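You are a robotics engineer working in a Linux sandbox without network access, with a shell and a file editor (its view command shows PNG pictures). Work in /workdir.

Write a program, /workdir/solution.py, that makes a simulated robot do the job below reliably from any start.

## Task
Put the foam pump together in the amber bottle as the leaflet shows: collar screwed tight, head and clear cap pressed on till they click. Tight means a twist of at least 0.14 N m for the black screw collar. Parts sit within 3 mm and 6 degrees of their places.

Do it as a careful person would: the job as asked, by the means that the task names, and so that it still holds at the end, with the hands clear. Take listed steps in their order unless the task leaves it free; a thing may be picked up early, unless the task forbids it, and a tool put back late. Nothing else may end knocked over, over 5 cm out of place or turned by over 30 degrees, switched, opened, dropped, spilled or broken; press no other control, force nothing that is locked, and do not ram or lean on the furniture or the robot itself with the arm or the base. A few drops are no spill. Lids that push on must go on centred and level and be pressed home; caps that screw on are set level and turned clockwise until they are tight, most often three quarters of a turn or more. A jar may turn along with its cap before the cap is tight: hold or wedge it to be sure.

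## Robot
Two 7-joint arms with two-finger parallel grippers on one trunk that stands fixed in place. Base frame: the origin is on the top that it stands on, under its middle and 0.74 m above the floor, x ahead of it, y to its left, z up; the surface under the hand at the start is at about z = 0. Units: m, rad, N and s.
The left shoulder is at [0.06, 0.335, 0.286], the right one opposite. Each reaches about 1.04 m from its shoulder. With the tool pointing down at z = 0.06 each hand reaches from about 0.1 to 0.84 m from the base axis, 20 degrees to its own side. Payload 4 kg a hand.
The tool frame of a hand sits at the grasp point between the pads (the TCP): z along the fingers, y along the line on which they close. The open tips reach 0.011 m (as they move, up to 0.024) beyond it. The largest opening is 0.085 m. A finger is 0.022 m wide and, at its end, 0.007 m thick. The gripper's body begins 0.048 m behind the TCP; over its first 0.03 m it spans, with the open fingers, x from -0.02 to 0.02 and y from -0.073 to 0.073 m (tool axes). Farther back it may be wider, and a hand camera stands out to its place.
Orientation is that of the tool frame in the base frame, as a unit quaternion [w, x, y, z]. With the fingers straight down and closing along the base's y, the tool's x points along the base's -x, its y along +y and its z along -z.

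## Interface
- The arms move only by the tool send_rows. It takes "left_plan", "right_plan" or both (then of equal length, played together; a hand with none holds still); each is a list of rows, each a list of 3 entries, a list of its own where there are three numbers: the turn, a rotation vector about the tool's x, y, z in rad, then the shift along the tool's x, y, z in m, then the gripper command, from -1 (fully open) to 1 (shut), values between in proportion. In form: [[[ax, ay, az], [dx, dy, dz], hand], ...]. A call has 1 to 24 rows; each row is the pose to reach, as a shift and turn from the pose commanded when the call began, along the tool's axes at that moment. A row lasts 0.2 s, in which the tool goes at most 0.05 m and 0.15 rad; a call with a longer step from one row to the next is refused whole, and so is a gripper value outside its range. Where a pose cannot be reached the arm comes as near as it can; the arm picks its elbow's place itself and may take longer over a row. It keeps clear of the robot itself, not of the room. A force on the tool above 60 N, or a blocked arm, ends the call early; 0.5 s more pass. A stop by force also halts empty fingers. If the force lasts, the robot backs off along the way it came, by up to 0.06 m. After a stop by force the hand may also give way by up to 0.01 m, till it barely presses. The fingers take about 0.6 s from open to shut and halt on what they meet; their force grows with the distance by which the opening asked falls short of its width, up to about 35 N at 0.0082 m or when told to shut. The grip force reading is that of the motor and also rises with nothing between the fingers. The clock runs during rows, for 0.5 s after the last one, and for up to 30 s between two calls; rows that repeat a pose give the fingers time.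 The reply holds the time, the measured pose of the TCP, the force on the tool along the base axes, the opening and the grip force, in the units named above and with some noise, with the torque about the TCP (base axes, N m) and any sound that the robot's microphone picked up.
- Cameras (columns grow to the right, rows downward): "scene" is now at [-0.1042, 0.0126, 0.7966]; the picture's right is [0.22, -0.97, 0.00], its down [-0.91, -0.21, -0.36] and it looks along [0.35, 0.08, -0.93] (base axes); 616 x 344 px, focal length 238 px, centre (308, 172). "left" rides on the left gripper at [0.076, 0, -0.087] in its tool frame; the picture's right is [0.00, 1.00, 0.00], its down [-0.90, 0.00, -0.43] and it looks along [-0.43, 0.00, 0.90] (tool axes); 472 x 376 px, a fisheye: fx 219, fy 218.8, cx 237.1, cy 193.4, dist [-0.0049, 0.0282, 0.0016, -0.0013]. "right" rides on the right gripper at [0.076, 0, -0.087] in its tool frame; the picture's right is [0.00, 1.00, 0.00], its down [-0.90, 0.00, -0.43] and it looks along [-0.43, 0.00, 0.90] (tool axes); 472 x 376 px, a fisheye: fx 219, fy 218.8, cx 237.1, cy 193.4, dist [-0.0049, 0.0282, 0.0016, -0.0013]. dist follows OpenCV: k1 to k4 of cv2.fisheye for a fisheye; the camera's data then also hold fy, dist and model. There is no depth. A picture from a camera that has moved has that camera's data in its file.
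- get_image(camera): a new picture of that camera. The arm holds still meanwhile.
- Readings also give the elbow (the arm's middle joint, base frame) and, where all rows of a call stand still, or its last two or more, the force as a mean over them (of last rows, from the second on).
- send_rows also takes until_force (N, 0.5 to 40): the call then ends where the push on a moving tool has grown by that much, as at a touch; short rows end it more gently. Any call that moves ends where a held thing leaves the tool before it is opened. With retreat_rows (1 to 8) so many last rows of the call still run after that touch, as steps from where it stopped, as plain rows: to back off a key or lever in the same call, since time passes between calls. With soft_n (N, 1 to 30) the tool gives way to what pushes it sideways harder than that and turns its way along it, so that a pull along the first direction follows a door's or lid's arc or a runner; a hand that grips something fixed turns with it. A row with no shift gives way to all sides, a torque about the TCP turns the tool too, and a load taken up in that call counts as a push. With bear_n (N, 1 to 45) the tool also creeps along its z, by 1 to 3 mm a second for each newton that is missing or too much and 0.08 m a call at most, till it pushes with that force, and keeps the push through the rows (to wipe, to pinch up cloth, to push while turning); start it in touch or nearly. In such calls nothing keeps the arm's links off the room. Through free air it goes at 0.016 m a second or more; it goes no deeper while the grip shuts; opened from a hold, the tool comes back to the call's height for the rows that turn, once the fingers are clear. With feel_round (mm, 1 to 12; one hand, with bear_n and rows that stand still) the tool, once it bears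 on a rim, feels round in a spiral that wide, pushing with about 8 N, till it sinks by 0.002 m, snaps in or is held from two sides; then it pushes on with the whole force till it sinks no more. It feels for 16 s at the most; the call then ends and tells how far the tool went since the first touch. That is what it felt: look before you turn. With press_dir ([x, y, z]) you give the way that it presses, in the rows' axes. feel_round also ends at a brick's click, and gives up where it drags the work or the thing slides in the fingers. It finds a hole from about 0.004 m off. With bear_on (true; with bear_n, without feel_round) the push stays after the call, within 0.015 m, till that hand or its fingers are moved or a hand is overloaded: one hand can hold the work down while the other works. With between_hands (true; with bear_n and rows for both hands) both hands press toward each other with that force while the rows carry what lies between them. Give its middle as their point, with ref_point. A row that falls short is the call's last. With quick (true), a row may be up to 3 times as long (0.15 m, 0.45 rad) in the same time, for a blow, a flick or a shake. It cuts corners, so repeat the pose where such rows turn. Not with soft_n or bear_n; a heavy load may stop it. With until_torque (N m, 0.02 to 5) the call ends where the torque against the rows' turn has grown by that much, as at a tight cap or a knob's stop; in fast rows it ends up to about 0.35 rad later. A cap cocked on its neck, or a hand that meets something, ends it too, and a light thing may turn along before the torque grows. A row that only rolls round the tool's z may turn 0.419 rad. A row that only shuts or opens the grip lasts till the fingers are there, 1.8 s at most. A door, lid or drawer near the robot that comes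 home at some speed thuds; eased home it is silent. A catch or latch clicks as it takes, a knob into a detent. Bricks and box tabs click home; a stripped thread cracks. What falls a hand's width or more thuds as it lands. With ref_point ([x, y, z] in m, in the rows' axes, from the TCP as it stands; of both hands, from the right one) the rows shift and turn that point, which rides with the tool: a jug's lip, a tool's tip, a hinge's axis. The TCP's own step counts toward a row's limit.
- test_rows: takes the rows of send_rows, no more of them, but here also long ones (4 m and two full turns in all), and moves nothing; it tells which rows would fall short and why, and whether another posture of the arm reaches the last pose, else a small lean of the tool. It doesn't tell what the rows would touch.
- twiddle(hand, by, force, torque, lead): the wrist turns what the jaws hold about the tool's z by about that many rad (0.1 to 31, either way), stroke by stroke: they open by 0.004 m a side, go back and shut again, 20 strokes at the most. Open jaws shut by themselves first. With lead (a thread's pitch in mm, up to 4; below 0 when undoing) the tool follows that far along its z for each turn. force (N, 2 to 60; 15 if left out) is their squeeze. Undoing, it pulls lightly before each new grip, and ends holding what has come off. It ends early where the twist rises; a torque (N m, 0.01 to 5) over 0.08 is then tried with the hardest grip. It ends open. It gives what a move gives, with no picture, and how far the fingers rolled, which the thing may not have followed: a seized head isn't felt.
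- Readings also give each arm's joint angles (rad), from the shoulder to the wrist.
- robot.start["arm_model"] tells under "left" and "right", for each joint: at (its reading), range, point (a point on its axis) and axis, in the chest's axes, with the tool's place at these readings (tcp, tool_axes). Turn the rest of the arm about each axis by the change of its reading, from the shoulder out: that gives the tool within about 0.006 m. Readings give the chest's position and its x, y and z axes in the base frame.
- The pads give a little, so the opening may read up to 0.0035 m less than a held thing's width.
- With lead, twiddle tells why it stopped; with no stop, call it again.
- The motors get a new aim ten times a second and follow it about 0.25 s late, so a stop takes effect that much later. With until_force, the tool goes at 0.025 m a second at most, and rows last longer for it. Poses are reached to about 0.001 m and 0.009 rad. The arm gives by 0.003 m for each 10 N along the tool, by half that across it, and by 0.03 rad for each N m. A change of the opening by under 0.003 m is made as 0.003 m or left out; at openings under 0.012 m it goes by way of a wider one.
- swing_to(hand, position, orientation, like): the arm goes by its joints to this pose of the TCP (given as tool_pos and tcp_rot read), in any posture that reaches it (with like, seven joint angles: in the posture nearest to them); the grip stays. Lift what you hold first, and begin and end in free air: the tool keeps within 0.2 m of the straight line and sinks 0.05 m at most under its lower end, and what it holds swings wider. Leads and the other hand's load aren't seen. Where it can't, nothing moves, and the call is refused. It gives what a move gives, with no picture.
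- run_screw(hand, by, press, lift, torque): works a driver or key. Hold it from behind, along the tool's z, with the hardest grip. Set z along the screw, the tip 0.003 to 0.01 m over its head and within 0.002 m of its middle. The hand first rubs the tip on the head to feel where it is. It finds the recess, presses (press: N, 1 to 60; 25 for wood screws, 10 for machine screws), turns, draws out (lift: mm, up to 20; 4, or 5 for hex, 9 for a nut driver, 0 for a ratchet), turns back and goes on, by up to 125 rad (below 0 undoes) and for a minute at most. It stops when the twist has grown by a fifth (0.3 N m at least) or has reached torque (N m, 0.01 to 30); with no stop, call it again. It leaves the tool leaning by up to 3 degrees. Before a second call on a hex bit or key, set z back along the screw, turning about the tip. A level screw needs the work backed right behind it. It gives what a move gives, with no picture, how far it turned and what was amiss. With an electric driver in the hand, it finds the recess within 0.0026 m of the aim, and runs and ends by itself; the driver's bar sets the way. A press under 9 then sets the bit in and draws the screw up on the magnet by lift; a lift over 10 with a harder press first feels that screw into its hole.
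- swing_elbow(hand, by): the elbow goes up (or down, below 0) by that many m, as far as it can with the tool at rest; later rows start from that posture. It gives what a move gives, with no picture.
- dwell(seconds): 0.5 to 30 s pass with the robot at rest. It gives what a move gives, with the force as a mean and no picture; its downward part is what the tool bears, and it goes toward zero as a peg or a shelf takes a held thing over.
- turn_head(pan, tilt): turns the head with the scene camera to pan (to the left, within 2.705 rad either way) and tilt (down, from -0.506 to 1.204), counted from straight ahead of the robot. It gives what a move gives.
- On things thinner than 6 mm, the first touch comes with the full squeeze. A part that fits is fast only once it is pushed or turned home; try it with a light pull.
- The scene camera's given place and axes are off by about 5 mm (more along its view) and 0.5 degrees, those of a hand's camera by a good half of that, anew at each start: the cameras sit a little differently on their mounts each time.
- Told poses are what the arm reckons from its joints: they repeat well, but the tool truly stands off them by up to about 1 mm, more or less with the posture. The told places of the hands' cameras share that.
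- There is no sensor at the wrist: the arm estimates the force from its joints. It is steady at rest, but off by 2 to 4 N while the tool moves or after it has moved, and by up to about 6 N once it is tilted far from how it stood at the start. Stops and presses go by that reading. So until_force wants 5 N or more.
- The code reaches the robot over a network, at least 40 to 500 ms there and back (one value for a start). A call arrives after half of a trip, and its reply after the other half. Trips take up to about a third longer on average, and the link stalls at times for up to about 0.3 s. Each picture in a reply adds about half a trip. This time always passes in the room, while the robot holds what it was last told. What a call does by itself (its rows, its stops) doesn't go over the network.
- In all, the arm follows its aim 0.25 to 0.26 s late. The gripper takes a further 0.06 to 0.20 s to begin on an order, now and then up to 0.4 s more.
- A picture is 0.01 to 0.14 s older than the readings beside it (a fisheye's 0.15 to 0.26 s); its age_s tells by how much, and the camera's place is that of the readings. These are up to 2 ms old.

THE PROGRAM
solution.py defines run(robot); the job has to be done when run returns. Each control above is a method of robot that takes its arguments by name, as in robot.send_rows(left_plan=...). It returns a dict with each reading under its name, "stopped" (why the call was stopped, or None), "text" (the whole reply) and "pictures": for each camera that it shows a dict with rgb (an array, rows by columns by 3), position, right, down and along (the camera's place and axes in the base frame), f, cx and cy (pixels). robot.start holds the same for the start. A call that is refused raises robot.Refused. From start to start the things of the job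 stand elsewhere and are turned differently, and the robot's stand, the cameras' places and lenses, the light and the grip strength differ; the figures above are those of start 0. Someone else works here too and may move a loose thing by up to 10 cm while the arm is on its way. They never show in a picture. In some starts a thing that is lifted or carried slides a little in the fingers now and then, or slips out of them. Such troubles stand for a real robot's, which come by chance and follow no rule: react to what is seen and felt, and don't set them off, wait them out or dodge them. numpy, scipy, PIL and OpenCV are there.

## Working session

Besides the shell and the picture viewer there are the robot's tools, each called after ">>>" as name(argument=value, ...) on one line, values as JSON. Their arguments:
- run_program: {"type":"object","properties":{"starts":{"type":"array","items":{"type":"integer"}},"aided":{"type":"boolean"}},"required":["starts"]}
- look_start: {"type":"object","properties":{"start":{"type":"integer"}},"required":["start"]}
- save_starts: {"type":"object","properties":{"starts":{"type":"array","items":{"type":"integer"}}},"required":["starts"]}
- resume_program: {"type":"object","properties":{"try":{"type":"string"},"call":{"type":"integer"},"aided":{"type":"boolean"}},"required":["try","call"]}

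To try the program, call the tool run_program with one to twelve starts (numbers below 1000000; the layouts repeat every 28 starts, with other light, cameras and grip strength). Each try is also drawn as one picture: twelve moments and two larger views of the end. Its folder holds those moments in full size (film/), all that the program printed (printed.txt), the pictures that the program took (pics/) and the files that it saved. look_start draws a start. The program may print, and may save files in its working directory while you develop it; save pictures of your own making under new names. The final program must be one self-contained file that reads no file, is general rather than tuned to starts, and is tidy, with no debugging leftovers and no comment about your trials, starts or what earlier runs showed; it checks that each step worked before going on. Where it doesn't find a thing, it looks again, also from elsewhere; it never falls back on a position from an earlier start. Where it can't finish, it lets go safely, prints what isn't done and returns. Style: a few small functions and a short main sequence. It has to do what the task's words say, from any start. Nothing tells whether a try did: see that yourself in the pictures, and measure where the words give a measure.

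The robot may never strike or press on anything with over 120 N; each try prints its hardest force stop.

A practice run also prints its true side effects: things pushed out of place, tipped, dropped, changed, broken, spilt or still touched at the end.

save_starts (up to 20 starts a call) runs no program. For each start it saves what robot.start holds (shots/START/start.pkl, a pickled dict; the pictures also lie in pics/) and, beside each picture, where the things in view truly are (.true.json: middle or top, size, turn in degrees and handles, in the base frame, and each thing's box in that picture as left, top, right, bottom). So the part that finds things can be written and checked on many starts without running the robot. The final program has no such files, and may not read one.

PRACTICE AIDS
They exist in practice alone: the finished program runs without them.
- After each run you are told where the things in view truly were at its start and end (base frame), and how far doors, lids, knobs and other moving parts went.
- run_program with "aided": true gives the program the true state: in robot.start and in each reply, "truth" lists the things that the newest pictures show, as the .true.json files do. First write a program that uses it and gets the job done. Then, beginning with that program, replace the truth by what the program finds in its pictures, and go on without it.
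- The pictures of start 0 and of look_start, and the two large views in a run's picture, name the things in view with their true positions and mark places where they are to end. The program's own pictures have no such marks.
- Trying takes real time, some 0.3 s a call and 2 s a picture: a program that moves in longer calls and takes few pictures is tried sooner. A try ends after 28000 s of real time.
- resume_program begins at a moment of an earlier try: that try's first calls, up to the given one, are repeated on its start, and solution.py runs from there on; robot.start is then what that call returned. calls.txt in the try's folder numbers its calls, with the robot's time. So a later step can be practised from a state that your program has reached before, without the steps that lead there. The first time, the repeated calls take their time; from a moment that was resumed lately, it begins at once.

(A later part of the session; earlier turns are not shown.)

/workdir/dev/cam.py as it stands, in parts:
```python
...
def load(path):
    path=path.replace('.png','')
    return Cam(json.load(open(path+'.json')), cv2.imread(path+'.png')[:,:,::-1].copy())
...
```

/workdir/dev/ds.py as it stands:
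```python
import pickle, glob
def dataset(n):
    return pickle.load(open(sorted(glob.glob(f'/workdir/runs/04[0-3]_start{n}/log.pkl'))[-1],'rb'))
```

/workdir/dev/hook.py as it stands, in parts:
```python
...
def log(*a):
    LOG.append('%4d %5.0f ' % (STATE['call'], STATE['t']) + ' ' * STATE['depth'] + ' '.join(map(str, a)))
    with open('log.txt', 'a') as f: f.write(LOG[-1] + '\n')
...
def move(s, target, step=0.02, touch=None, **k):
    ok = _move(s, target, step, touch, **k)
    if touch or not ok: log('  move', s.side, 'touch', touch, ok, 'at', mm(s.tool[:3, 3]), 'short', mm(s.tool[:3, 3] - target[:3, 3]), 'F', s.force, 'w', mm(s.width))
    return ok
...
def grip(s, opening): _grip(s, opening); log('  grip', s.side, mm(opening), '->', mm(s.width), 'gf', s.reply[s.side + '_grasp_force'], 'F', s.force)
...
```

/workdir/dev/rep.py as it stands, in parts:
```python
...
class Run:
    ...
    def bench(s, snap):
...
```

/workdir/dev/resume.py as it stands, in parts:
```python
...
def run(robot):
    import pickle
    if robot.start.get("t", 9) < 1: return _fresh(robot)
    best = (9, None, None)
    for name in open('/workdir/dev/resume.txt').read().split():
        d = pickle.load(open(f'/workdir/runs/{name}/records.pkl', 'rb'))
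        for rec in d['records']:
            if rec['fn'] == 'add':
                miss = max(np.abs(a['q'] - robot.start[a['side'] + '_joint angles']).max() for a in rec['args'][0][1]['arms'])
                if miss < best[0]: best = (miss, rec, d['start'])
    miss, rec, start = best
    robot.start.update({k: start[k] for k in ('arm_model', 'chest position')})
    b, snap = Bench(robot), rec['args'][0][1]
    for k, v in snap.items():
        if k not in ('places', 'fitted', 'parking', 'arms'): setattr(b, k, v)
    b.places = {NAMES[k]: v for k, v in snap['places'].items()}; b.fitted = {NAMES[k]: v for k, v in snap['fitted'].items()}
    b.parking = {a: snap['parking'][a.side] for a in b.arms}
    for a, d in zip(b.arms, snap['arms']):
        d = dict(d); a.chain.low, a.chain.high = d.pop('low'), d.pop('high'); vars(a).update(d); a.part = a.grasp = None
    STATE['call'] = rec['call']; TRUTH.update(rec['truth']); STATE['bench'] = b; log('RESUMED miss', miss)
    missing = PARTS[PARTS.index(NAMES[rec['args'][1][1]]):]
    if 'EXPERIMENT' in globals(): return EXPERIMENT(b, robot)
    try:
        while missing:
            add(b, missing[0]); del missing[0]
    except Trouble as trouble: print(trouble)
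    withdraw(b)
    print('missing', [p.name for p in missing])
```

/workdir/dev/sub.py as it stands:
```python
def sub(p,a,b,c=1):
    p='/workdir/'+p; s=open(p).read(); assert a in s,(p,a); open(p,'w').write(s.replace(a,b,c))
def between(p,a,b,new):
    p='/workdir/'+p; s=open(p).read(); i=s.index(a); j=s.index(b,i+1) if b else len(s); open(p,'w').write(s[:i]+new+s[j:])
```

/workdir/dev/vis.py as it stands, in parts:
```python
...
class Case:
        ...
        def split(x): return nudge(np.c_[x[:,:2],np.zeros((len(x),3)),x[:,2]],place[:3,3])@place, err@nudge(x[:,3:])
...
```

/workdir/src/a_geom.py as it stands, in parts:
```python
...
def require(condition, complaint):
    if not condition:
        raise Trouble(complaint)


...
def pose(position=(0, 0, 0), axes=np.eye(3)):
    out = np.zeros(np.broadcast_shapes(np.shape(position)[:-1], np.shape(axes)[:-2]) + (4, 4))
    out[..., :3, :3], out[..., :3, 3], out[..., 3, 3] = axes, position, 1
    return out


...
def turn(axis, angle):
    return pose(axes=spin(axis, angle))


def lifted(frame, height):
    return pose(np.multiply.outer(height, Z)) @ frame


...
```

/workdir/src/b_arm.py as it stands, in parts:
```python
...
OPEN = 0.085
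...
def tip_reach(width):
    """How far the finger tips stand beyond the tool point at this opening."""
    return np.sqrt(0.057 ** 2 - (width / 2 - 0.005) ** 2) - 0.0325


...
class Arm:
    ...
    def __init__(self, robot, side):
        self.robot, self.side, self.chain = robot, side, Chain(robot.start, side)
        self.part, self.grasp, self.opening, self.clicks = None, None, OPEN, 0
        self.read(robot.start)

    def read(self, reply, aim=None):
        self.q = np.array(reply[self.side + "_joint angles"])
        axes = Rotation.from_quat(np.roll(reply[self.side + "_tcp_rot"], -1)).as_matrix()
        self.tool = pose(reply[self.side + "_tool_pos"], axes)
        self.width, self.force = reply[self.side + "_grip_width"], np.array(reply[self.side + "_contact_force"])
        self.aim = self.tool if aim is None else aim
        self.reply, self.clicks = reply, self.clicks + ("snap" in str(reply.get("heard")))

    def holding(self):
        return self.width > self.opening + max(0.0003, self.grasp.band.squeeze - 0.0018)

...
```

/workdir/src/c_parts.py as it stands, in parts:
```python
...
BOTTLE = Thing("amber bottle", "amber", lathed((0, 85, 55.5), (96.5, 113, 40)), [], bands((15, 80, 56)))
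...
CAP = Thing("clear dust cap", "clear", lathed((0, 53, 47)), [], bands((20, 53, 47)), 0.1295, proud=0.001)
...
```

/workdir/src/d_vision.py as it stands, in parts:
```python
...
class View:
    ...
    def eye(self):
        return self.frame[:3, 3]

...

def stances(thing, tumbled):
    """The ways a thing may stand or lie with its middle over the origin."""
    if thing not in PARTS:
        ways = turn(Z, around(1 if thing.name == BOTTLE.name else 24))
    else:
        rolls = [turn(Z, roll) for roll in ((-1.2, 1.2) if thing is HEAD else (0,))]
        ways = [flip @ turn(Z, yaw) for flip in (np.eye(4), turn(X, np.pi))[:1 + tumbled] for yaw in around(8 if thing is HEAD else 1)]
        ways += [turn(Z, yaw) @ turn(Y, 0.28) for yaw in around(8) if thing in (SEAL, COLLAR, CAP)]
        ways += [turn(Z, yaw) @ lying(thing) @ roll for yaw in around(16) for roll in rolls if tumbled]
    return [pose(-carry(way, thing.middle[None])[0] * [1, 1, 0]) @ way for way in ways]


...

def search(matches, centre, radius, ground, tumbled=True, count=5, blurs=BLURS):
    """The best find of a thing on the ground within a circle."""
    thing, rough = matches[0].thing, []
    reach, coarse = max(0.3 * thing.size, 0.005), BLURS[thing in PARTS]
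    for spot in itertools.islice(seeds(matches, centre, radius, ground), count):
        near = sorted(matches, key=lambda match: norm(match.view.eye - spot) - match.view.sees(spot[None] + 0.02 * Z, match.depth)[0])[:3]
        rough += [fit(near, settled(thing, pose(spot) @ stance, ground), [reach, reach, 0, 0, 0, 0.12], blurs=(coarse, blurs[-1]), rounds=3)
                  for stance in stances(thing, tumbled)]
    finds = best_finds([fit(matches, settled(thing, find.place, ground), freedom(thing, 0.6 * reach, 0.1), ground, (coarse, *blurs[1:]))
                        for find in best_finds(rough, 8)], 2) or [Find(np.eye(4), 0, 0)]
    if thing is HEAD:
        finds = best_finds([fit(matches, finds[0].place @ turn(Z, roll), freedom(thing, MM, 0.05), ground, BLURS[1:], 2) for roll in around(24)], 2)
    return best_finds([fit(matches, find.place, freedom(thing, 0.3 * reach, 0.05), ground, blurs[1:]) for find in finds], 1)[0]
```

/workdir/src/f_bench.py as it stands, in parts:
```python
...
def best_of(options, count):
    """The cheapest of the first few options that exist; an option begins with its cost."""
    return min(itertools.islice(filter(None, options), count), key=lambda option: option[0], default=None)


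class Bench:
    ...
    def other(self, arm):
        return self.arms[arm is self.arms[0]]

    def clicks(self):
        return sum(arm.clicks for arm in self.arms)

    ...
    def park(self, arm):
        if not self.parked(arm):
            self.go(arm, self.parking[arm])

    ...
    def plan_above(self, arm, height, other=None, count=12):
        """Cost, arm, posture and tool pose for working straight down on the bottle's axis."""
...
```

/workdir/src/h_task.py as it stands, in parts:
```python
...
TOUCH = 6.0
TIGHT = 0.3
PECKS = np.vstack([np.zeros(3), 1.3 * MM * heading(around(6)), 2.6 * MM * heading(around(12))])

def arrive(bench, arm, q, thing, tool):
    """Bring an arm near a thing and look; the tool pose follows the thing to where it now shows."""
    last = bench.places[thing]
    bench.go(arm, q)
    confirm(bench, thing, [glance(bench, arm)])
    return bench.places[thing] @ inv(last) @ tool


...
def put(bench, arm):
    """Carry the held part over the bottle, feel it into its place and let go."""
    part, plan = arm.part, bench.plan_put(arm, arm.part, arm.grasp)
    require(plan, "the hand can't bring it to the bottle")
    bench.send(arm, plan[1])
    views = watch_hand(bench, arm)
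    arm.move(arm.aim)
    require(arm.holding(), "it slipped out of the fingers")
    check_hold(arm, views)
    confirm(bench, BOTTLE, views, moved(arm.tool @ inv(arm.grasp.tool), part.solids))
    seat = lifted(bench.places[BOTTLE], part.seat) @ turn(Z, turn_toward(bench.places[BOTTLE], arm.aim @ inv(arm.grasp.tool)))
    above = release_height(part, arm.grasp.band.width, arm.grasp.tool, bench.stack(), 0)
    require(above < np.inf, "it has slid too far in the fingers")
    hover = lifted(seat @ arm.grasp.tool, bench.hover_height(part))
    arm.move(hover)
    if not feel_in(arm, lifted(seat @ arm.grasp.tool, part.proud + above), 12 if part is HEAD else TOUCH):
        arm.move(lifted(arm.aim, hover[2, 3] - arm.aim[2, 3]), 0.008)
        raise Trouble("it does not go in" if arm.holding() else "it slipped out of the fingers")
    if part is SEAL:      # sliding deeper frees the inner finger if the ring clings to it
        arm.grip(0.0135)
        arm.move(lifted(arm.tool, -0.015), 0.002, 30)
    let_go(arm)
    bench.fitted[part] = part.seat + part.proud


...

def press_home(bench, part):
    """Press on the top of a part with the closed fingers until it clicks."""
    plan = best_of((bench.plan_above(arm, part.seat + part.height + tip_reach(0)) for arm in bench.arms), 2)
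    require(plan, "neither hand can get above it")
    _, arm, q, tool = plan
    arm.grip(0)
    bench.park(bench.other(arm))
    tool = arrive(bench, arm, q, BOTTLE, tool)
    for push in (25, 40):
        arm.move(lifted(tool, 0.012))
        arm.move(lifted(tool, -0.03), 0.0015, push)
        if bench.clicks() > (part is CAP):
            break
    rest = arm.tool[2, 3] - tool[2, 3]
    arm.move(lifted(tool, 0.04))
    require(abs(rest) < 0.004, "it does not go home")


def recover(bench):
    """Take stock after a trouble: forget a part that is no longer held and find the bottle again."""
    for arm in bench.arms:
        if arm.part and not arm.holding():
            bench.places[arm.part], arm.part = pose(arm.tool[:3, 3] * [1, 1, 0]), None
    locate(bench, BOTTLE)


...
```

View /workdir/runs/057_start19/film.png

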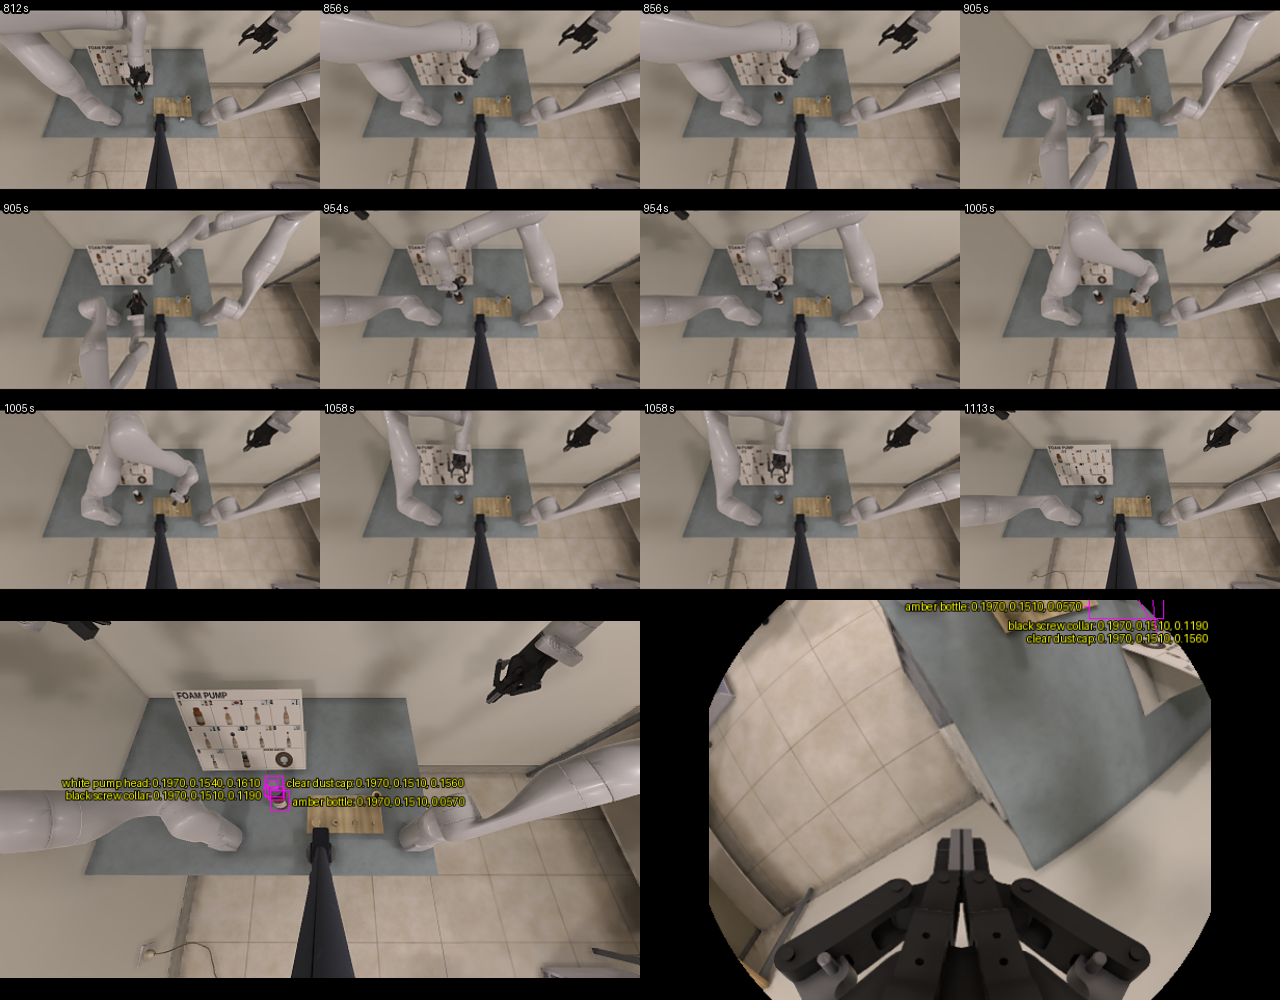

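```bash
cd /workdir && cat > /tmp/t21.py <<'EOF'
import pickle,sys
d=pickle.load(open(f'/workdir/runs/{sys.argv[1]}/records.pkl','rb'))
for rec in d['records']:
    if rec['fn'] in ('spot_fitted','confirm','check_hold'):
        print(rec['call'], rec['fn'], [(k.split()[-1], v['centre'], v['tilt']) for k,v in rec['truth'].items() if any(w in k for w in ('head','piston','bottle','cap','gauze','collar'))])
print(rec['truth']['white pump head'])
EOF
python3 /tmp/t21.py 057_start19
```

```text
276 confirm [('bottle', [0.197, 0.151, 0.057], 0), ('piston', [0.197, 0.151, 0.134], 0), ('insert', [0.198, 0.151, 0.16], 0), ('collar', [0.197, 0.151, 0.119], 0), ('head', [0.057, -0.156, 0.011], 88), ('cap', [0.192, -0.125, 0.036], 0)]
298 check_hold [('bottle', [0.197, 0.151, 0.057], 0), ('piston', [0.197, 0.151, 0.134], 0), ('insert', [0.198, 0.151, 0.16], 0), ('collar', [0.197, 0.151, 0.119], 0), ('head', [0.196, 0.155, 0.211], 1), ('cap', [0.192, -0.125, 0.036], 0)]
298 confirm [('bottle', [0.197, 0.151, 0.057], 0), ('piston', [0.197, 0.151, 0.134], 0), ('insert', [0.198, 0.151, 0.16], 0), ('collar', [0.197, 0.151, 0.119], 0), ('head', [0.196, 0.155, 0.211], 1), ('cap', [0.192, -0.125, 0.036], 0)]
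311 confirm [('bottle', [0.197, 0.151, 0.057], 0), ('piston', [0.197, 0.151, 0.134], 0), ('insert', [0.197, 0.151, 0.16], 0), ('collar', [0.197, 0.151, 0.119], 0), ('head', [0.196, 0.154, 0.171], 3), ('cap', [0.192, -0.125, 0.036], 0)]
311 spot_fitted [('bottle', [0.197, 0.151, 0.057], 0), ('piston', [0.197, 0.151, 0.134], 0), ('insert', [0.197, 0.151, 0.16], 0), ('collar', [0.197, 0.151, 0.119], 0), ('head', [0.196, 0.154, 0.171], 3), ('cap', [0.192, -0.125, 0.036], 0)]
314 confirm [('bottle', [0.197, 0.151, 0.057], 0), ('piston', [0.197, 0.151, 0.134], 0), ('insert', [0.197, 0.151, 0.16], 0), ('collar', [0.197, 0.151, 0.119], 0), ('head', [0.196, 0.154, 0.171], 3), ('cap', [0.192, -0.125, 0.036], 0)]
323 confirm [('bottle', [0.197, 0.151, 0.057], 0), ('piston', [0.197, 0.151, 0.134], 1), ('insert', [0.198, 0.152, 0.16], 1), ('collar', [0.197, 0.151, 0.119], 0), ('head', [0.197, 0.155, 0.161], 4), ('cap', [0.192, -0.125, 0.036], 0)]
323 spot_fitted [('bottle', [0.197, 0.151, 0.057], 0), ('piston', [0.197, 0.151, 0.134], 1), ('insert', [0.198, 0.152, 0.16], 1), ('collar', [0.197, 0.151, 0.119], 0), ('head', [0.197, 0.155, 0.161], 4), ('cap', [0.192, -0.125, 0.036], 0)]
333 confirm [('bottle', [0.197, 0.151, 0.057], 0), ('piston', [0.197, 0.151, 0.134], 1), ('insert', [0.198, 0.152, 0.16], 1), ('collar', [0.197, 0.151, 0.119], 0), ('head', [0.197, 0.155, 0.161], 4), ('cap', [0.192, -0.125, 0.036], 0)]
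343 check_hold [('bottle', [0.197, 0.151, 0.057], 0), ('piston', [0.197, 0.151, 0.134], 1), ('insert', [0.198, 0.152, 0.16], 1), ('collar', [0.197, 0.151, 0.119], 0), ('head', [0.197, 0.155, 0.161], 4), ('cap', [0.199, 0.151, 0.228], 0)]
343 confirm [('bottle', [0.197, 0.151, 0.057], 0), ('piston', [0.197, 0.151, 0.134], 1), ('insert', [0.198, 0.152, 0.16], 1), ('collar', [0.197, 0.151, 0.119], 0), ('head', [0.197, 0.155, 0.161], 4), ('cap', [0.199, 0.151, 0.228], 0)]
356 confirm [('bottle', [0.197, 0.151, 0.057], 0), ('piston', [0.197, 0.15, 0.134], 0), ('insert', [0.198, 0.152, 0.16], 1), ('collar', [0.197, 0.151, 0.119], 0), ('head', [0.197, 0.154, 0.161], 3), ('cap', [0.197, 0.151, 0.157], 0)]
356 spot_fitted [('bottle', [0.197, 0.151, 0.057], 0), ('piston', [0.197, 0.15, 0.134], 0), ('insert', [0.198, 0.152, 0.16], 1), ('collar', [0.197, 0.151, 0.119], 0), ('head', [0.197, 0.154, 0.161], 3), ('cap', [0.197, 0.151, 0.157], 0)]
362 confirm [('bottle', [0.197, 0.151, 0.057], 0), ('piston', [0.197, 0.15, 0.134], 0), ('insert', [0.198, 0.152, 0.16], 1), ('collar', [0.197, 0.151, 0.119], 0), ('head', [0.197, 0.154, 0.161], 3), ('cap', [0.197, 0.151, 0.157], 0)]
370 confirm [('bottle', [0.197, 0.151, 0.057], 0), ('piston', [0.197, 0.15, 0.134], 0), ('insert', [0.198, 0.152, 0.16], 1), ('collar', [0.197, 0.151, 0.119], 0), ('head', [0.197, 0.154, 0.161], 3), ('cap', [0.197, 0.151, 0.156], 0)]
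370 spot_fitted [('bottle', [0.197, 0.151, 0.057], 0), ('piston', [0.197, 0.15, 0.134], 0), ('insert', [0.198, 0.152, 0.16], 1), ('collar', [0.197, 0.151, 0.119], 0), ('head', [0.197, 0.154, 0.161], 3), ('cap', [0.197, 0.151, 0.156], 0)]
{'name': 'white pump head', 'centre': [0.197, 0.154, 0.161], 'size': [0.024, 0.031, 0.03], 'yaw': -174.0, 'tilt': 3, 'foot_top_z': [0.145, 0.177]}
```

```bash
cd /workdir && python3 - <<'EOF'
import sys; sys.path.insert(0,'/workdir/dev')
from sub import *
between('src/h_task.py','def press_home','def recover','''def press_home(bench, part):
    """Press on the top of a part with the closed fingers until it clicks, keeping the tips from straying as the arm gives."""
    plan = best_of((bench.plan_above(arm, part.seat + part.height + tip_reach(0)) for arm in bench.arms), 2)
    require(plan, "neither hand can get above it")
    _, arm, q, tool = plan
    arm.grip(0)
    bench.park(bench.other(arm))
    tool = arrive(bench, arm, q, BOTTLE, tool)
    arm.move(lifted(tool, 0.015))
    way, unloaded = [arm.aim], arm.force[2]
    while len(way) < 25 and not bench.clicked() and arm.force[2] - unloaded < FIRM:
        stray = ((arm.tool - tool) @ [0, 0, tip_reach(0), 1])[:3] * [1, 1, 0]
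        way.append(pose(-1.3 * stray * (arm.force[2] - unloaded > 3) - 0.002 * Z) @ arm.aim)
        arm.move(way[-1])
    arm.move(way[0], 0.004)
    arm.move(lifted(tool, 0.04))


''')
sub('src/h_task.py','TIGHT = 0.3\n','FIRM = 45.0\nTIGHT = 0.3\n')
sub('src/f_bench.py','''    def clicks(self):
        return sum(arm.clicks for arm in self.arms)''','''    def clicked(self):
        return any(arm.clicked for arm in self.arms)''')
sub('src/b_arm.py','self.opening, self.clicks = None, None, OPEN, 0','self.opening, self.clicked = None, None, OPEN, False')
sub('src/b_arm.py','self.reply, self.clicks = reply, self.clicks + ("snap" in str(reply.get("heard")))','self.reply, self.clicked = reply, self.clicked or "snap" in str(reply.get("heard"))')
sub('src/h_task.py','''    arm.move(hover)
    if not feel_in''','''    arm.move(hover)
    arm.clicked = bench.other(arm).clicked = False
    if not feel_in''')
sub('dev/hook.py',"    if touch or not ok: log(","    if touch or not ok or s.opening == 0 and s.force[2] > 3: log(")
EOF
dev/build.sh dev/aid.py dev/resume.py dev/hook.py
```

```text
(no output)
```

>>> resume_program(try="051_start19", call=269, aided=true)

```text
start 19: the program ran to its end; ended at 1862 s after 384 calls; force stops 0; side effects: fp hood is still touched; picture: runs/058_start19/film.png
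truly, at the start (base frame, m): amber bottle middle [0.197, 0.152, 0.057], turned -123.0 degrees; neck seal middle [0.112, 0.015, 0.026], turned -90.0 degrees; pump barrel middle [0.192, -0.195, 0.072], turned -90.0 degrees; pump spring middle [0.112, -0.055, 0.035], turned -90.0 degrees; teal piston middle [0.22, 0.098, 0.009], turned -4.0 degrees; yellow gauze insert middle [0.112, -0.125, 0.031], turned -90.0 degrees; black screw collar middle [0.192, -0.055, 0.028], turned -90.0 degrees; white pump head middle [0.057, -0.156, 0.011], turned -177.0 degrees; clear dust cap middle [0.192, -0.125, 0.036], turned -90.0 degrees; leaflet middle [0.435, 0.272, 0.133], turned -89.0 degrees
truly, at the end (base frame, m): amber bottle middle [0.197, 0.151, 0.057], turned -121.0 degrees; black screw collar middle [0.197, 0.151, 0.119], turned -157.0 degrees; white pump head middle [0.197, 0.153, 0.161], turned -176.0 degrees; clear dust cap middle [0.403, -0.486, 0.316], turned -125.0 degrees
clear dust cap: it slipped out of the fingers
clear dust cap: the clear dust cap is nowhere to be seen
clear dust cap: the clear dust cap is no longer where it was
clear dust cap: the clear dust cap is nowhere to be seen
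clear dust cap: the clear dust cap is nowhere to be seen
clear dust cap: the clear dust cap is nowhere to be seen
clear dust cap: the clear dust cap is nowhere to be seen
clear dust cap: neither hand can get at it
gave up on the clear dust cap
missing ['clear dust cap']
calls 653 t 1862.0 cpu 147
```

```bash
cd /workdir && grep -v "spot_board" runs/058_start19/log.txt | cut -c1-160 | sed -n '12,70p'; python3 /tmp/t21.py 058_start19 | tail -2
```

```text
 288   875   watch_hand left ->    cpu 0.5
 289   876   check_hold left -> None q0.16/423 [0.3 0.8 -1.8] tilt 0/2 cpu 0.3
 289   876   confirm bottle -> None q0.18/1148 [-0.4 0.7 -0.5] tilt 0/0 cpu 0.2
 292   882     move left touch 12 True at [177.2 151.9 153.5] short [0.5 0.8 3.7] F [-1.8 -2.8 12. ] w [20.4]
 293   884     grip left [38.5] -> [38.4] gf 0.1 F [-0.9 -2.8  1.2]
 294   886  inspect head 
 301   917   confirm bottle -> None q0.17/1757 [0.7 -0.0 -0.5] tilt 0/0 cpu 0.2
 301   917   spot_fitted head ->   q0.35/477 [-0.0 0.2 -1.4] tilt 3/3 true [0.197, 0.154, 0.17] cpu 0.4
 301   917  press_home head 
 302   920     grip right [0.0] -> [0.0] gf 45.6 F [-1.7  3.2 -0.3]
 305   924   confirm bottle -> None q0.21/776 [1.2 -0.0 -0.5] tilt 0/0 cpu 0.1
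 311   930     move right touch None True at [198.2 151.8 208.2] short [0.9 1.1 2.9] F [0.6 1.5 5.1] w [0.0]
 312   931     move right touch None True at [198.0 151.1 207.6] short [0.8 1.7 4.3] F [-0.1  1.1  7.8] w [0.0]
 313   932     move right touch None True at [197.6 150.9 207.5] short [0.2 2.0 6.2] F [0.3 0.6 9.4] w [0.0]
 314   933     TRUTH moved head [0.195, 0.154, 0.169] -> [0.196, 0.154, 0.166] tilt 1
 314   933     move right touch None True at [198.5 150.6 204.7] short [0.5 1.9 5.4] F [-0.3  0.4  8.9] w [0.0]
 315   934     move right touch None True at [198.0 150.6 204.5] short [0.5 1.7 7.2] F [-0.3 -0.1 11.5] w [0.0]
 316   935     move right touch None True at [198.2 150.8 203.9] short [0.6 1.7 8.6] F [-1.3  0.3 14.5] w [0.0]
 317   936     move right touch None True at [198.1 151.1 203.7] short [0.6 2.1 10.4] F [-1.7  0.1 16.8] w [0.0]
 318   936     move right touch None True at [197.6 151.0 203.2] short [0.0 2.5 11.9] F [-0.2  0.3 19.7] w [0.0]
 319   937     move right touch None True at [197.6 151.1 202.7] short [-0.6 3.1 13.4] F [-0.4  0.4 22.5] w [0.0]
 320   938     move right touch None True at [198.0 150.6 202.5] short [-0.8 3.2 15.2] F [-1.   1.  25.7] w [0.0]
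 321   939     move right touch None True at [198.6 150.3 200.2] short [-0.3 3.0 14.9] F [-0.6  0.8 23.8] w [0.0]
 322   940     heard snap
 322   940     move right touch None True at [198.2 151.2 198.3] short [-0.1 3.5 15.0] F [-1.5  0.9 26. ] w [0.0]
 324   944  inspect head 
 328   955   confirm bottle -> None q0.20/1720 [1.3 -0.1 -0.5] tilt 0/0 cpu 0.2
 328   955   spot_fitted head ->   q0.36/478 [1.2 0.8 -1.6] tilt 1/1 true [0.197, 0.153, 0.161] cpu 0.4
 328   955 add cap 
 328   955  locate cap 
 333   967   spot cap -> True q0.29/449 [0.3 0.1 -0.5] tilt 180/0 cpu 1.5
 333   967  pick cap right g1.2 tilt 105 vert 75 h 20 op 9
 334   974     grip right [65.0] -> [64.8] gf 0.0 F [-1.8  1.3  0.5]
 337   990   confirm cap -> None q0.38/240 [1.6 0.3 -0.5] tilt 180/0 cpu 0.1
 339   995     move right touch 6.0 True at [206.0 -123.0 45.2] short [-0.5 0.1 0.2] F [1.3 1.5 4.5] w [64.8]
 340   996     grip right [44.0] -> [45.6] gf 7.9 F [1.5 1.7 4.7]
 341   998  put right 
 342   998     refused swing_to it found no way there; nothing moved
 350  1024   watch_hand right ->    cpu 0.7
 351  1026   check_hold right -> None q0.25/623 [0.0 0.8 -0.8] tilt 0/180 cpu 0.4
 351  1026   confirm bottle -> None q0.15/1841 [0.4 0.4 -0.5] tilt 0/0 cpu 0.2
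 354  1031     move right touch 6.0 False at [205.9 138.9 191.8] short [-0.2 -0.1 46.9] F [-1.7  4.   4. ] w [45.6]
 357  1034     move right touch 6.0 False at [207.3 139.2 191.6] short [-0.1 0.2 46.7] F [-1.3  3.6  3.6] w [45.6]
 360  1037     move right touch 6.0 False at [206.5 140.6 191.7] short [-0.3 0.5 46.8] F [-1.4  3.6  2.2] w [45.6]
 363  1041     move right touch 6.0 False at [205.2 140.1 191.5] short [-0.3 -0.0 46.6] F [-1.7  3.5  2.6] w [45.6]
 366  1044     SLID cap [-3.3 0.8 0.4] up in tool [-0.966 -0.001  0.258] tilt 180 w 0.0456 in send_rows
 366  1044     move right touch 6.0 False at [204.3 139.7 190.6] short [-0.5 0.7 45.7] F [-0.8  3.1  2.3] w [45.6]
 369  1047     move right touch 6.0 False at [205.3 138.2 188.6] short [-0.2 0.3 43.7] F [-1.6  4.   2.4] w [45.6]
 372  1051     move right touch 6.0 False at [206.1 138.4 188.2] short [-0.7 0.5 43.3] F [-2.6  4.1  2.9] w [45.6]
 375  1054     move right touch 6.0 False at [205.1 139.9 188.3] short [-1.0 0.9 43.4] F [-1.7  3.6  2.6] w [45.6]
 378  1057     move right touch 6.0 False at [204.3 139.5 188.0] short [-0.5 0.5 43.1] F [-1.1  3.2  3. ] w [45.6]
 381  1060     SLID cap [-2.7 0.1 2.1] up in tool [-0.964  0.001  0.266] tilt 180 w 0.0451 in send_rows
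 381  1060     move right touch 6.0 False at [203.9 138.7 187.3] short [-0.3 0.8 42.4] F [-1.8  2.9  1.1] w [45.1]
 382  1062   TROUBLE it slipped out of the fingers
 382  1062  recover  
 382  1062   locate bottle 
 383  1062      refused swing_to it found no way there; nothing moved
 384  1067      TRUTH moved cap [0.195, 0.15, 0.234] -> [0.278, -0.113, 0.313] tilt 50
 385  1072      TRUTH moved cap [0.278, -0.113, 0.313] -> [0.403, -0.486, 0.316] tilt 67
454 confirm [('bottle', [0.197, 0.151, 0.057], 0), ('piston', [0.197, 0.15, 0.134], 0), ('insert', [0.197, 0.15, 0.16], 0), ('collar', [0.197, 0.151, 0.119], 0), ('head', [0.197, 0.153, 0.161], 1), ('cap', [0.403, -0.486, 0.316], 67)]
{'name': 'white pump head', 'centre': [0.197, 0.153, 0.161], 'size': [0.024, 0.031, 0.03], 'yaw': -176.0, 'tilt': 1, 'foot_top_z': [0.146, 0.176]}
```

```bash
cd /workdir && grep -h "grip" runs/05[01]_start*/log.txt | awk '{print $5,$7,$9}' | sort | uniq -c | sort -k2,2 | awk '{printf "%s %s %s | ", $2,$3,$4}' | fold -w 200; echo; head -12 runs/052_start24/log.txt | cut -c1-200; cat > /tmp/t22.py <<'EOF'
import sys; sys.path.insert(0,'/workdir/dev')
from ds import dataset
for n in range(28):
    d=dataset(n); T={}
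    for e in d['log'][:19]:
        for t in e['truth']:
            if t['centre'][2]<.5: T.setdefault(t['name'],t)
    print(n, ' '.join('%s(%d,%d)%d'%(k.split()[-1][:4],1000*t['centre'][0],1000*t['centre'][1],t['tilt']) for k,t in T.items() if k.split()[-1] in ('barrel','piston','collar','head','cap','bottle')))
EOF
python3 /tmp/t22.py
```

```text
[10.5] [13.7] 17.1 | [10.5] [13.9] 17.4 | [10.5] [14.0] 19.0 | [20.0] [19.6] 0.1 | [20.0] [19.9] 0.0 | [20.0] [19.9] 0.1 | [20.0] [20.4] 0.1 | [20.0] [20.0] 0.0 | [20.0] [20.4] 0.0 | [21.0] [30.7] 46.
1 | [21.0] [30.7] 48.2 | [21.0] [30.7] 50.5 | [21.0] [30.7] 50.6 | [21.0] [30.7] 45.7 | [21.0] [30.7] 45.8 | [25.5] [25.6] 0.1 | [27.0] [26.8] 0.1 | [27.0] [27.1] 0.1 | [27.0] [26.8] 0.0 | [28.0] [28.
1] 0.0 | [28.0] [28.1] 0.1 | [28.0] [28.4] 0.0 | [28.0] [28.4] 0.1 | [31.5] [31.2] 0.1 | [31.5] [31.9] 0.1 | [31.5] [32.0] 0.0 | [31.5] [32.0] 0.1 | [31.5] [31.9] 0.0 | [36.0] [37.6] 15.3 | [36.0] [37
.6] 16.5 | [36.0] [38.9] 17.6 | [42.0] [41.5] 0.0 | [42.0] [42.0] 0.1 | [42.0] [42.4] 0.2 | [42.0] [42.4] 0.1 | [42.0] [42.4] 0.0 | [44.0] [47.5] 22.3 | [44.0] [47.6] 20.0 | [46.5] [46.4] 0.0 | [46.5]
 [46.4] 0.1 | [47.0] [55.2] 56.1 | [47.0] [55.6] 42.1 | [57.0] [56.9] 0.1 | [57.0] [57.2] 0.0 | [57.0] [57.2] 0.1 | [57.0] [57.1] 0.1 | [6.0] [9.2] 30.8 | [6.0] [9.2] 39.8 | [65.0] [64.8] 0.0 | [65.0]
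 [64.8] 0.1 | [7.0] [10.0] 26.7 | [7.0] [10.0] 35.1 | [7.0] [10.1] 12.1 | [7.0] [9.2] 29.6 | [7.0] [9.5] 24.7 | [7.0] [9.6] 35.2 | [70.0] [70.1] 0.0 | [70.0] [70.8] 0.0 | [70.0] [71.2] 0.0 | [70.0] [7
1.2] 0.1 | [85.0] [84.8] 0.0 | [85.0] [85.2] 0.1 | touch 49.6 z | touch 49.9 z | touch 49.7 z | touch 49.8 z | 
in True [195.6 151.8 137. ] [0.199, 0.166, 0.112]
cmd 7 op 13.5 deep 6 da 15 w 8.8 gf 11 True dz 7.5 Fz 2.6 bottle [(1, 1), (0, 0), (0, 0)] seal z 0.112 0
  lifted 0.132 in True
cmd 7 op 13.5 deep 6 da 15 w 8.4 gf 24 True dz 1.9 Fz 10.1 bottle [(1, 1), (0, 0), (0, 0)] seal z 0.132 6
stuck
0 bott(168,183)0 barr(208,-236)76 pist(208,49)0 coll(192,-55)0 head(114,-261)180 cap(192,-125)0
1 bott(172,168)0 barr(158,-274)81 pist(201,41)0 coll(192,-55)0 head(122,-169)90 cap(192,-125)0
2 bott(141,162)0 barr(216,-225)87 pist(100,-85)0 coll(215,54)16 head(99,-246)90 cap(239,-132)16
3 bott(179,137)0 barr(204,-224)87 pist(175,49)0 coll(181,-51)0 head(98,-249)180 cap(181,-121)0
4 bott(176,-236)0 barr(472,-420)81 pist(342,-469)0 coll(302,-338)0 head(385,-558)180 cap(353,-386)0
5 bott(166,-217)0 barr(391,-444)0 pist(211,-232)96 coll(329,-306)20 head(258,-421)90 cap(345,-391)0
6 bott(179,177)0 barr(152,-205)83 pist(208,32)0 coll(183,-56)0 head(28,-206)90 cap(189,-126)0
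7 bott(193,109)0 barr(158,-206)78 pist(192,15)0 coll(192,-55)0 head(29,-195)90 cap(242,-170)17
8 bott(158,183)0 barr(227,-263)81 pist(195,99)96 coll(101,-206)0 head(64,-138)90 cap(180,-131)0
9 bott(159,-229)0 barr(489,-403)81 pist(245,-309)0 coll(310,-339)0 head(359,-511)90 cap(364,-383)0
10 bott(121,-206)0 barr(385,-450)0 pist(241,-327)0 coll(290,-348)0 head(380,-539)180 cap(337,-399)0
11 bott(162,-202)0 barr(327,-534)87 pist(172,-310)0 coll(296,-354)0 head(367,-503)90 cap(347,-402)0
12 bott(166,-204)0 barr(403,-422)0 pist(268,-266)0 coll(295,-333)0 head(437,-551)90 cap(349,-378)0
13 bott(185,135)0 barr(161,-243)76 pist(219,42)0 coll(226,-28)0 head(58,-178)88 cap(192,-125)0
14 bott(152,178)0 barr(192,-195)0 pist(218,6)0 coll(192,-55)0 head(58,-148)90 cap(192,-125)0
15 bott(163,-221)0 barr(424,-419)87 pist(281,-266)0 coll(308,-334)0 head(346,-461)90 cap(355,-387)0
16 bott(154,119)0 barr(209,-220)87 pist(172,-3)0 coll(156,-63)0 head(217,-45)90 cap(244,-133)15
17 bott(156,174)0 barr(135,-195)81 pist(269,70)96 coll(247,-45)13 head(63,-243)88 cap(192,-125)0
18 bott(195,173)0 barr(221,-224)87 pist(188,101)96 coll(212,-20)0 head(85,-227)90 cap(192,-125)0
19 bott(197,152)0 barr(192,-195)0 pist(220,98)96 coll(192,-55)0 head(57,-156)88 cap(192,-125)0
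20 bott(185,177)0 barr(243,-241)81 pist(174,28)0 coll(184,-61)0 head(82,-193)90 cap(188,-131)0
21 bott(193,108)0 barr(223,-202)80 pist(281,56)96 coll(192,-55)0 head(59,-254)90 cap(192,-125)0
22 bott(148,120)0 barr(252,-194)81 pist(170,19)0 coll(246,-37)13 head(129,-208)90 cap(61,-156)16
23 bott(204,173)0 barr(192,-195)0 pist(22,-134)96 coll(189,0)0 head(134,-159)90 cap(192,-125)0
24 bott(199,166)0 barr(192,-195)0 pist(172,5)0 coll(192,-55)0 head(32,-241)90 cap(192,-125)0
25 bott(159,174)0 barr(111,-175)80 pist(226,8)0 coll(192,-55)0 head(178,75)88 cap(192,-125)0
26 bott(186,135)0 barr(231,-189)77 pist(201,37)0 coll(192,-55)0 head(96,-223)90 cap(192,-125)0
27 bott(165,143)0 barr(192,-195)0 pist(252,91)96 coll(192,-55)0 head(106,-225)90 cap(192,-125)0
```

```bash
cd /workdir && python3 - <<'EOF'
import sys; sys.path.insert(0,'/workdir/dev')
from sub import *
sub('src/b_arm.py','return self.width > self.opening + max(0.0003, self.grasp.band.squeeze - 0.0018)','return self.reply[self.side + "_grasp_force"] > 1.5 and self.width > self.opening')
sub('src/d_vision.py','(np.eye(4), turn(X, np.pi))[:1 + tumbled] for','(np.eye(4), turn(X, np.pi))[:1 + (thing is not CAP)] for')
sub('src/d_vision.py',' for roll in rolls if tumbled]',' for roll in rolls]')
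sub('src/d_vision.py','def stances(thing, tumbled):','def stances(thing):')
sub('src/d_vision.py','stances(thing, tumbled)]','stances(thing)]')
sub('src/d_vision.py','ground, tumbled=True, count=5','ground, count=5')
EOF
grep -n tumbled src/*; dev/build.sh dev/aid.py dev/resume.py dev/hook.py; python3 -c "import solution"
```

```text
(no output)
```

>>> run_program(starts=[28,29,30,32,33,34], aided=true)

```text
start 28: the program ran to its end; ended at 1829 s after 644 calls; force stops 0; side effects: none; picture: runs/059_start28/film.png
truly, at the start (base frame, m): amber bottle middle [0.168, 0.183, 0.057], turned -71.0 degrees; neck seal middle [0.112, 0.015, 0.026], turned -90.0 degrees; pump barrel middle [0.208, -0.236, 0.016], turned -108.0 degrees; pump spring middle [0.112, -0.055, 0.035], turned -90.0 degrees; teal piston middle [0.208, 0.049, 0.035], turned 17.0 degrees; yellow gauze insert middle [0.112, -0.125, 0.031], turned -90.0 degrees; black screw collar middle [0.192, -0.055, 0.028], turned -90.0 degrees; white pump head middle [0.114, -0.261, 0.015], turned -71.0 degrees; clear dust cap middle [0.192, -0.125, 0.036], turned -90.0 degrees; leaflet middle [0.405, 0.17, 0.133], turned -99.0 degrees
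truly, at the end (base frame, m): amber bottle middle [0.297, 0.264, 0.027], turned 81.0 degrees; teal piston middle [0.215, 0.277, 0.026], turned 77.0 degrees; yellow gauze insert middle [0.176, 0.243, 0.005], turned -65.0 degrees; black screw collar middle [0.234, 0.274, 0.027], turned -100.0 degrees; white pump head middle [0.079, 0.254, 0.015], turned -56.0 degrees; clear dust cap middle [0.192, -0.125, 0.036], turned -90.0 degrees; pump drying board middle [0.152, -0.09, 0.047], turned -90.0 degrees
white pump head: the fingers did not get hold of it
white pump head: it does not go in
white pump head: the amber bottle is nowhere to be seen
white pump head: the amber bottle is nowhere to be seen
white pump head: the amber bottle is nowhere to be seen
white pump head: the amber bottle is nowhere to be seen
white pump head: the amber bottle is nowhere to be seen
white pump head: the amber bottle is nowhere to be seen
gave up on the white pump head
Not done: white pump head, clear dust cap
calls 644 t 1829.0 cpu 236

start 29: the program ran to its end; ended at 1015 s after 362 calls; force stops 0; side effects: none; picture: runs/059_start29/film.png
truly, at the start (base frame, m): amber bottle middle [0.172, 0.168, 0.057], turned -72.0 degrees; neck seal middle [0.112, 0.015, 0.026], turned -90.0 degrees; pump barrel middle [0.158, -0.274, 0.012], turned 54.0 degrees; pump spring middle [0.112, -0.055, 0.035], turned -90.0 degrees; teal piston middle [0.201, 0.041, 0.035], turned -84.0 degrees; yellow gauze insert middle [0.112, -0.125, 0.031], turned -90.0 degrees; black screw collar middle [0.192, -0.055, 0.028], turned -90.0 degrees; white pump head middle [0.122, -0.169, 0.02], turned -103.0 degrees; clear dust cap middle [0.192, -0.125, 0.036], turned -90.0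 degrees; leaflet middle [0.445, 0.272, 0.133], turned -98.0 degrees; pump drying board middle [0.152, -0.09, 0.047], turned -90.0 degrees
truly, at the end (base frame, m): amber bottle middle [0.172, 0.17, 0.057], turned -74.0 degrees; black screw collar middle [0.172, 0.17, 0.119], turned 156.0 degrees; white pump head middle [0.173, 0.174, 0.161], turned 172.0 degrees; clear dust cap middle [0.172, 0.17, 0.156], turned -62.0 degrees; leaflet middle [0.445, 0.272, 0.133], turned -98.0 degrees
The pump is put together.
calls 362 t 1015.2 cpu 123

start 30: the program ran to its end; ended at 2281 s after 699 calls; force stops 0; side effects: none; picture: runs/059_start30/film.png
truly, at the start (base frame, m): amber bottle middle [0.141, 0.162, 0.057], turned -89.0 degrees; neck seal middle [0.111, 0.019, 0.026], turned -91.0 degrees; pump barrel middle [0.216, -0.225, 0.017], turned -55.0 degrees; pump spring middle [0.109, -0.051, 0.035], turned -91.0 degrees; teal piston middle [0.1, -0.085, 0.035], turned 138.0 degrees; yellow gauze insert middle [0.108, -0.121, 0.031], turned -91.0 degrees; black screw collar middle [0.215, 0.054, 0.024], turned 57.0 degrees; white pump head middle [0.099, -0.246, 0.011], turned -85.0 degrees; clear dust cap middle [0.239, -0.132, 0.032], turned 93.0 degrees; leaflet middle [0.423, 0.276, 0.133], turned -82.0 degrees
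truly, at the end (base frame, m): amber bottle middle [0.144, 0.167, 0.057], turned -96.0 degrees; black screw collar middle [0.144, 0.167, 0.12], turned 52.0 degrees; white pump head middle [0.155, 0.173, 0.17], turned 132.0 degrees; clear dust cap middle [0.24, -0.132, 0.032], turned 94.0 degrees
pump barrel: it slipped out of the fingers
pump barrel: the pump barrel is nowhere to be seen
black screw collar: it does not go in
white pump head: neither hand can get at it
white pump head: neither hand can get at it
white pump head: neither hand can get at it
white pump head: it slipped out of the fingers
white pump head: neither hand can get at it
white pump head: neither hand can get at it
white pump head: the amber bottle is nowhere to be seen
white pump head: neither hand can get at it
gave up on the white pump head
Not done: white pump head, clear dust cap
calls 699 t 2280.5 cpu 321

start 32: the program ran to its end; ended at 981 s after 427 calls; force stops 0; side effects: none; picture: runs/059_start32/film.png
truly, at the start (base frame, m): amber bottle middle [0.176, -0.236, 0.057], turned -37.0 degrees; neck seal middle [0.196, -0.348, 0.026], turned -44.0 degrees; pump barrel middle [0.472, -0.42, 0.012], turned -11.0 degrees; pump spring middle [0.247, -0.396, 0.035], turned -44.0 degrees; teal piston middle [0.342, -0.469, 0.035], turned -26.0 degrees; yellow gauze insert middle [0.297, -0.444, 0.031], turned -44.0 degrees; black screw collar middle [0.302, -0.338, 0.028], turned -44.0 degrees; white pump head middle [0.385, -0.558, 0.015], turned -38.0 degrees; clear dust cap middle [0.353, -0.386, 0.036], turned -44.0 degrees; leaflet middle [0.205, 0.073, 0.133], turned -40.0 degrees; pump drying board middle [0.3, -0.391, 0.047], turned -44.0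 degrees
truly, at the end (base frame, m): amber bottle middle [0.176, -0.236, 0.057], turned -37.0 degrees; neck seal middle [0.196, -0.348, 0.026], turned -44.0 degrees; pump barrel middle [0.472, -0.42, 0.012], turned -11.0 degrees; pump spring middle [0.247, -0.396, 0.035], turned -44.0 degrees; teal piston middle [0.342, -0.469, 0.035], turned -26.0 degrees; yellow gauze insert middle [0.297, -0.444, 0.031], turned -44.0 degrees; black screw collar middle [0.302, -0.338, 0.028], turned -44.0 degrees; white pump head middle [0.385, -0.558, 0.015], turned -38.0 degrees; clear dust cap middle [0.353, -0.386, 0.036], turned -44.0 degrees; leaflet middle [0.205, 0.073, 0.133], turned -40.0 degrees
neck seal: no free way for the left arm
neck seal: no free way for the left arm
neck seal: no free way for the left arm
neck seal: no free way for the left arm
neck seal: no free way for the left arm
neck seal: no free way for the left arm
neck seal: no free way for the left arm
neck seal: no free way for the left arm
gave up on the neck seal
Not done: neck seal, pump barrel, pump spring, teal piston, black screw collar, yellow gauze insert, white pump head, clear dust cap
calls 427 t 981.2 cpu 272

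start 33: the program ran to its end; ended at 806 s after 103 calls; force stops 0; side effects: none; picture: runs/059_start33/film.png
truly, at the start (base frame, m): amber bottle middle [0.166, -0.217, 0.057], turned -41.0 degrees; neck seal middle [0.193, -0.337, 0.026], turned -49.0 degrees; pump barrel middle [0.391, -0.444, 0.072], turned -49.0 degrees; pump spring middle [0.239, -0.39, 0.035], turned -49.0 degrees; teal piston middle [0.211, -0.232, 0.009], turned 21.0 degrees; yellow gauze insert middle [0.284, -0.443, 0.031], turned -49.0 degrees; black screw collar middle [0.329, -0.306, 0.025], turned 82.0 degrees; white pump head middle [0.258, -0.421, 0.02], turned -122.0 degrees; clear dust cap middle [0.345, -0.391, 0.036], turned -49.0 degrees; leaflet middle [0.299, 0.044, 0.133], turned -49.0 degrees; pump drying board middle [0.292, -0.391, 0.047], turned -49.0 degrees
truly, at the end (base frame, m): amber bottle middle [0.166, -0.217, 0.057], turned -41.0 degrees; neck seal middle [0.575, 0.025, 0.005], turned 29.0 degrees; pump barrel middle [0.391, -0.444, 0.072], turned -49.0 degrees; pump spring middle [0.239, -0.39, 0.035], turned -49.0 degrees; teal piston middle [0.211, -0.232, 0.009], turned 21.0 degrees; yellow gauze insert middle [0.284, -0.443, 0.031], turned -49.0 degrees; black screw collar middle [0.329, -0.306, 0.025], turned 82.0 degrees; white pump head middle [0.257, -0.421, 0.02], turned -122.0 degrees; clear dust cap middle [0.345, -0.391, 0.036], turned -49.0 degrees; leaflet middle [0.299, 0.044, 0.133], turned -49.0 degrees
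neck seal: no free way for the left arm
neck seal: no free way for the left arm
neck seal: no free way for the left arm
neck seal: no free way for the left arm
neck seal: no free way for the left arm
neck seal: no free way for the left arm
neck seal: no free way for the left arm
neck seal: no free way for the left arm
gave up on the neck seal
Not done: neck seal, pump barrel, pump spring, teal piston, black screw collar, yellow gauze insert, white pump head, clear dust cap
calls 103 t 805.8 cpu 561

start 34: the program ran to its end; ended at 1117 s after 440 calls; force stops 0; side effects: none; picture: runs/059_start34/film.png
truly, at the start (base frame, m): amber bottle middle [0.179, 0.177, 0.057], turned -114.0 degrees; neck seal middle [0.096, 0.006, 0.026], turned -85.0 degrees; pump barrel middle [0.152, -0.205, 0.019], turned -10.0 degrees; pump spring middle [0.103, -0.064, 0.035], turned -85.0 degrees; teal piston middle [0.208, 0.031, 0.035], turned 75.0 degrees; yellow gauze insert middle [0.109, -0.133, 0.031], turned -85.0 degrees; black screw collar middle [0.183, -0.056, 0.028], turned -85.0 degrees; white pump head middle [0.028, -0.206, 0.011], turned 15.0 degrees; clear dust cap middle [0.189, -0.126, 0.036], turned -85.0 degrees; leaflet middle [0.436, 0.196, 0.133], turned -76.0 degrees
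truly, at the end (base frame, m): amber bottle middle [0.181, 0.176, 0.057], turned -113.0 degrees; black screw collar middle [0.181, 0.176, 0.119], turned 164.0 degrees; white pump head middle [0.178, 0.176, 0.161], turned -90.0 degrees; clear dust cap middle [0.181, 0.176, 0.156], turned -71.0 degrees
The pump is put together.
calls 440 t 1117.0 cpu 153
```

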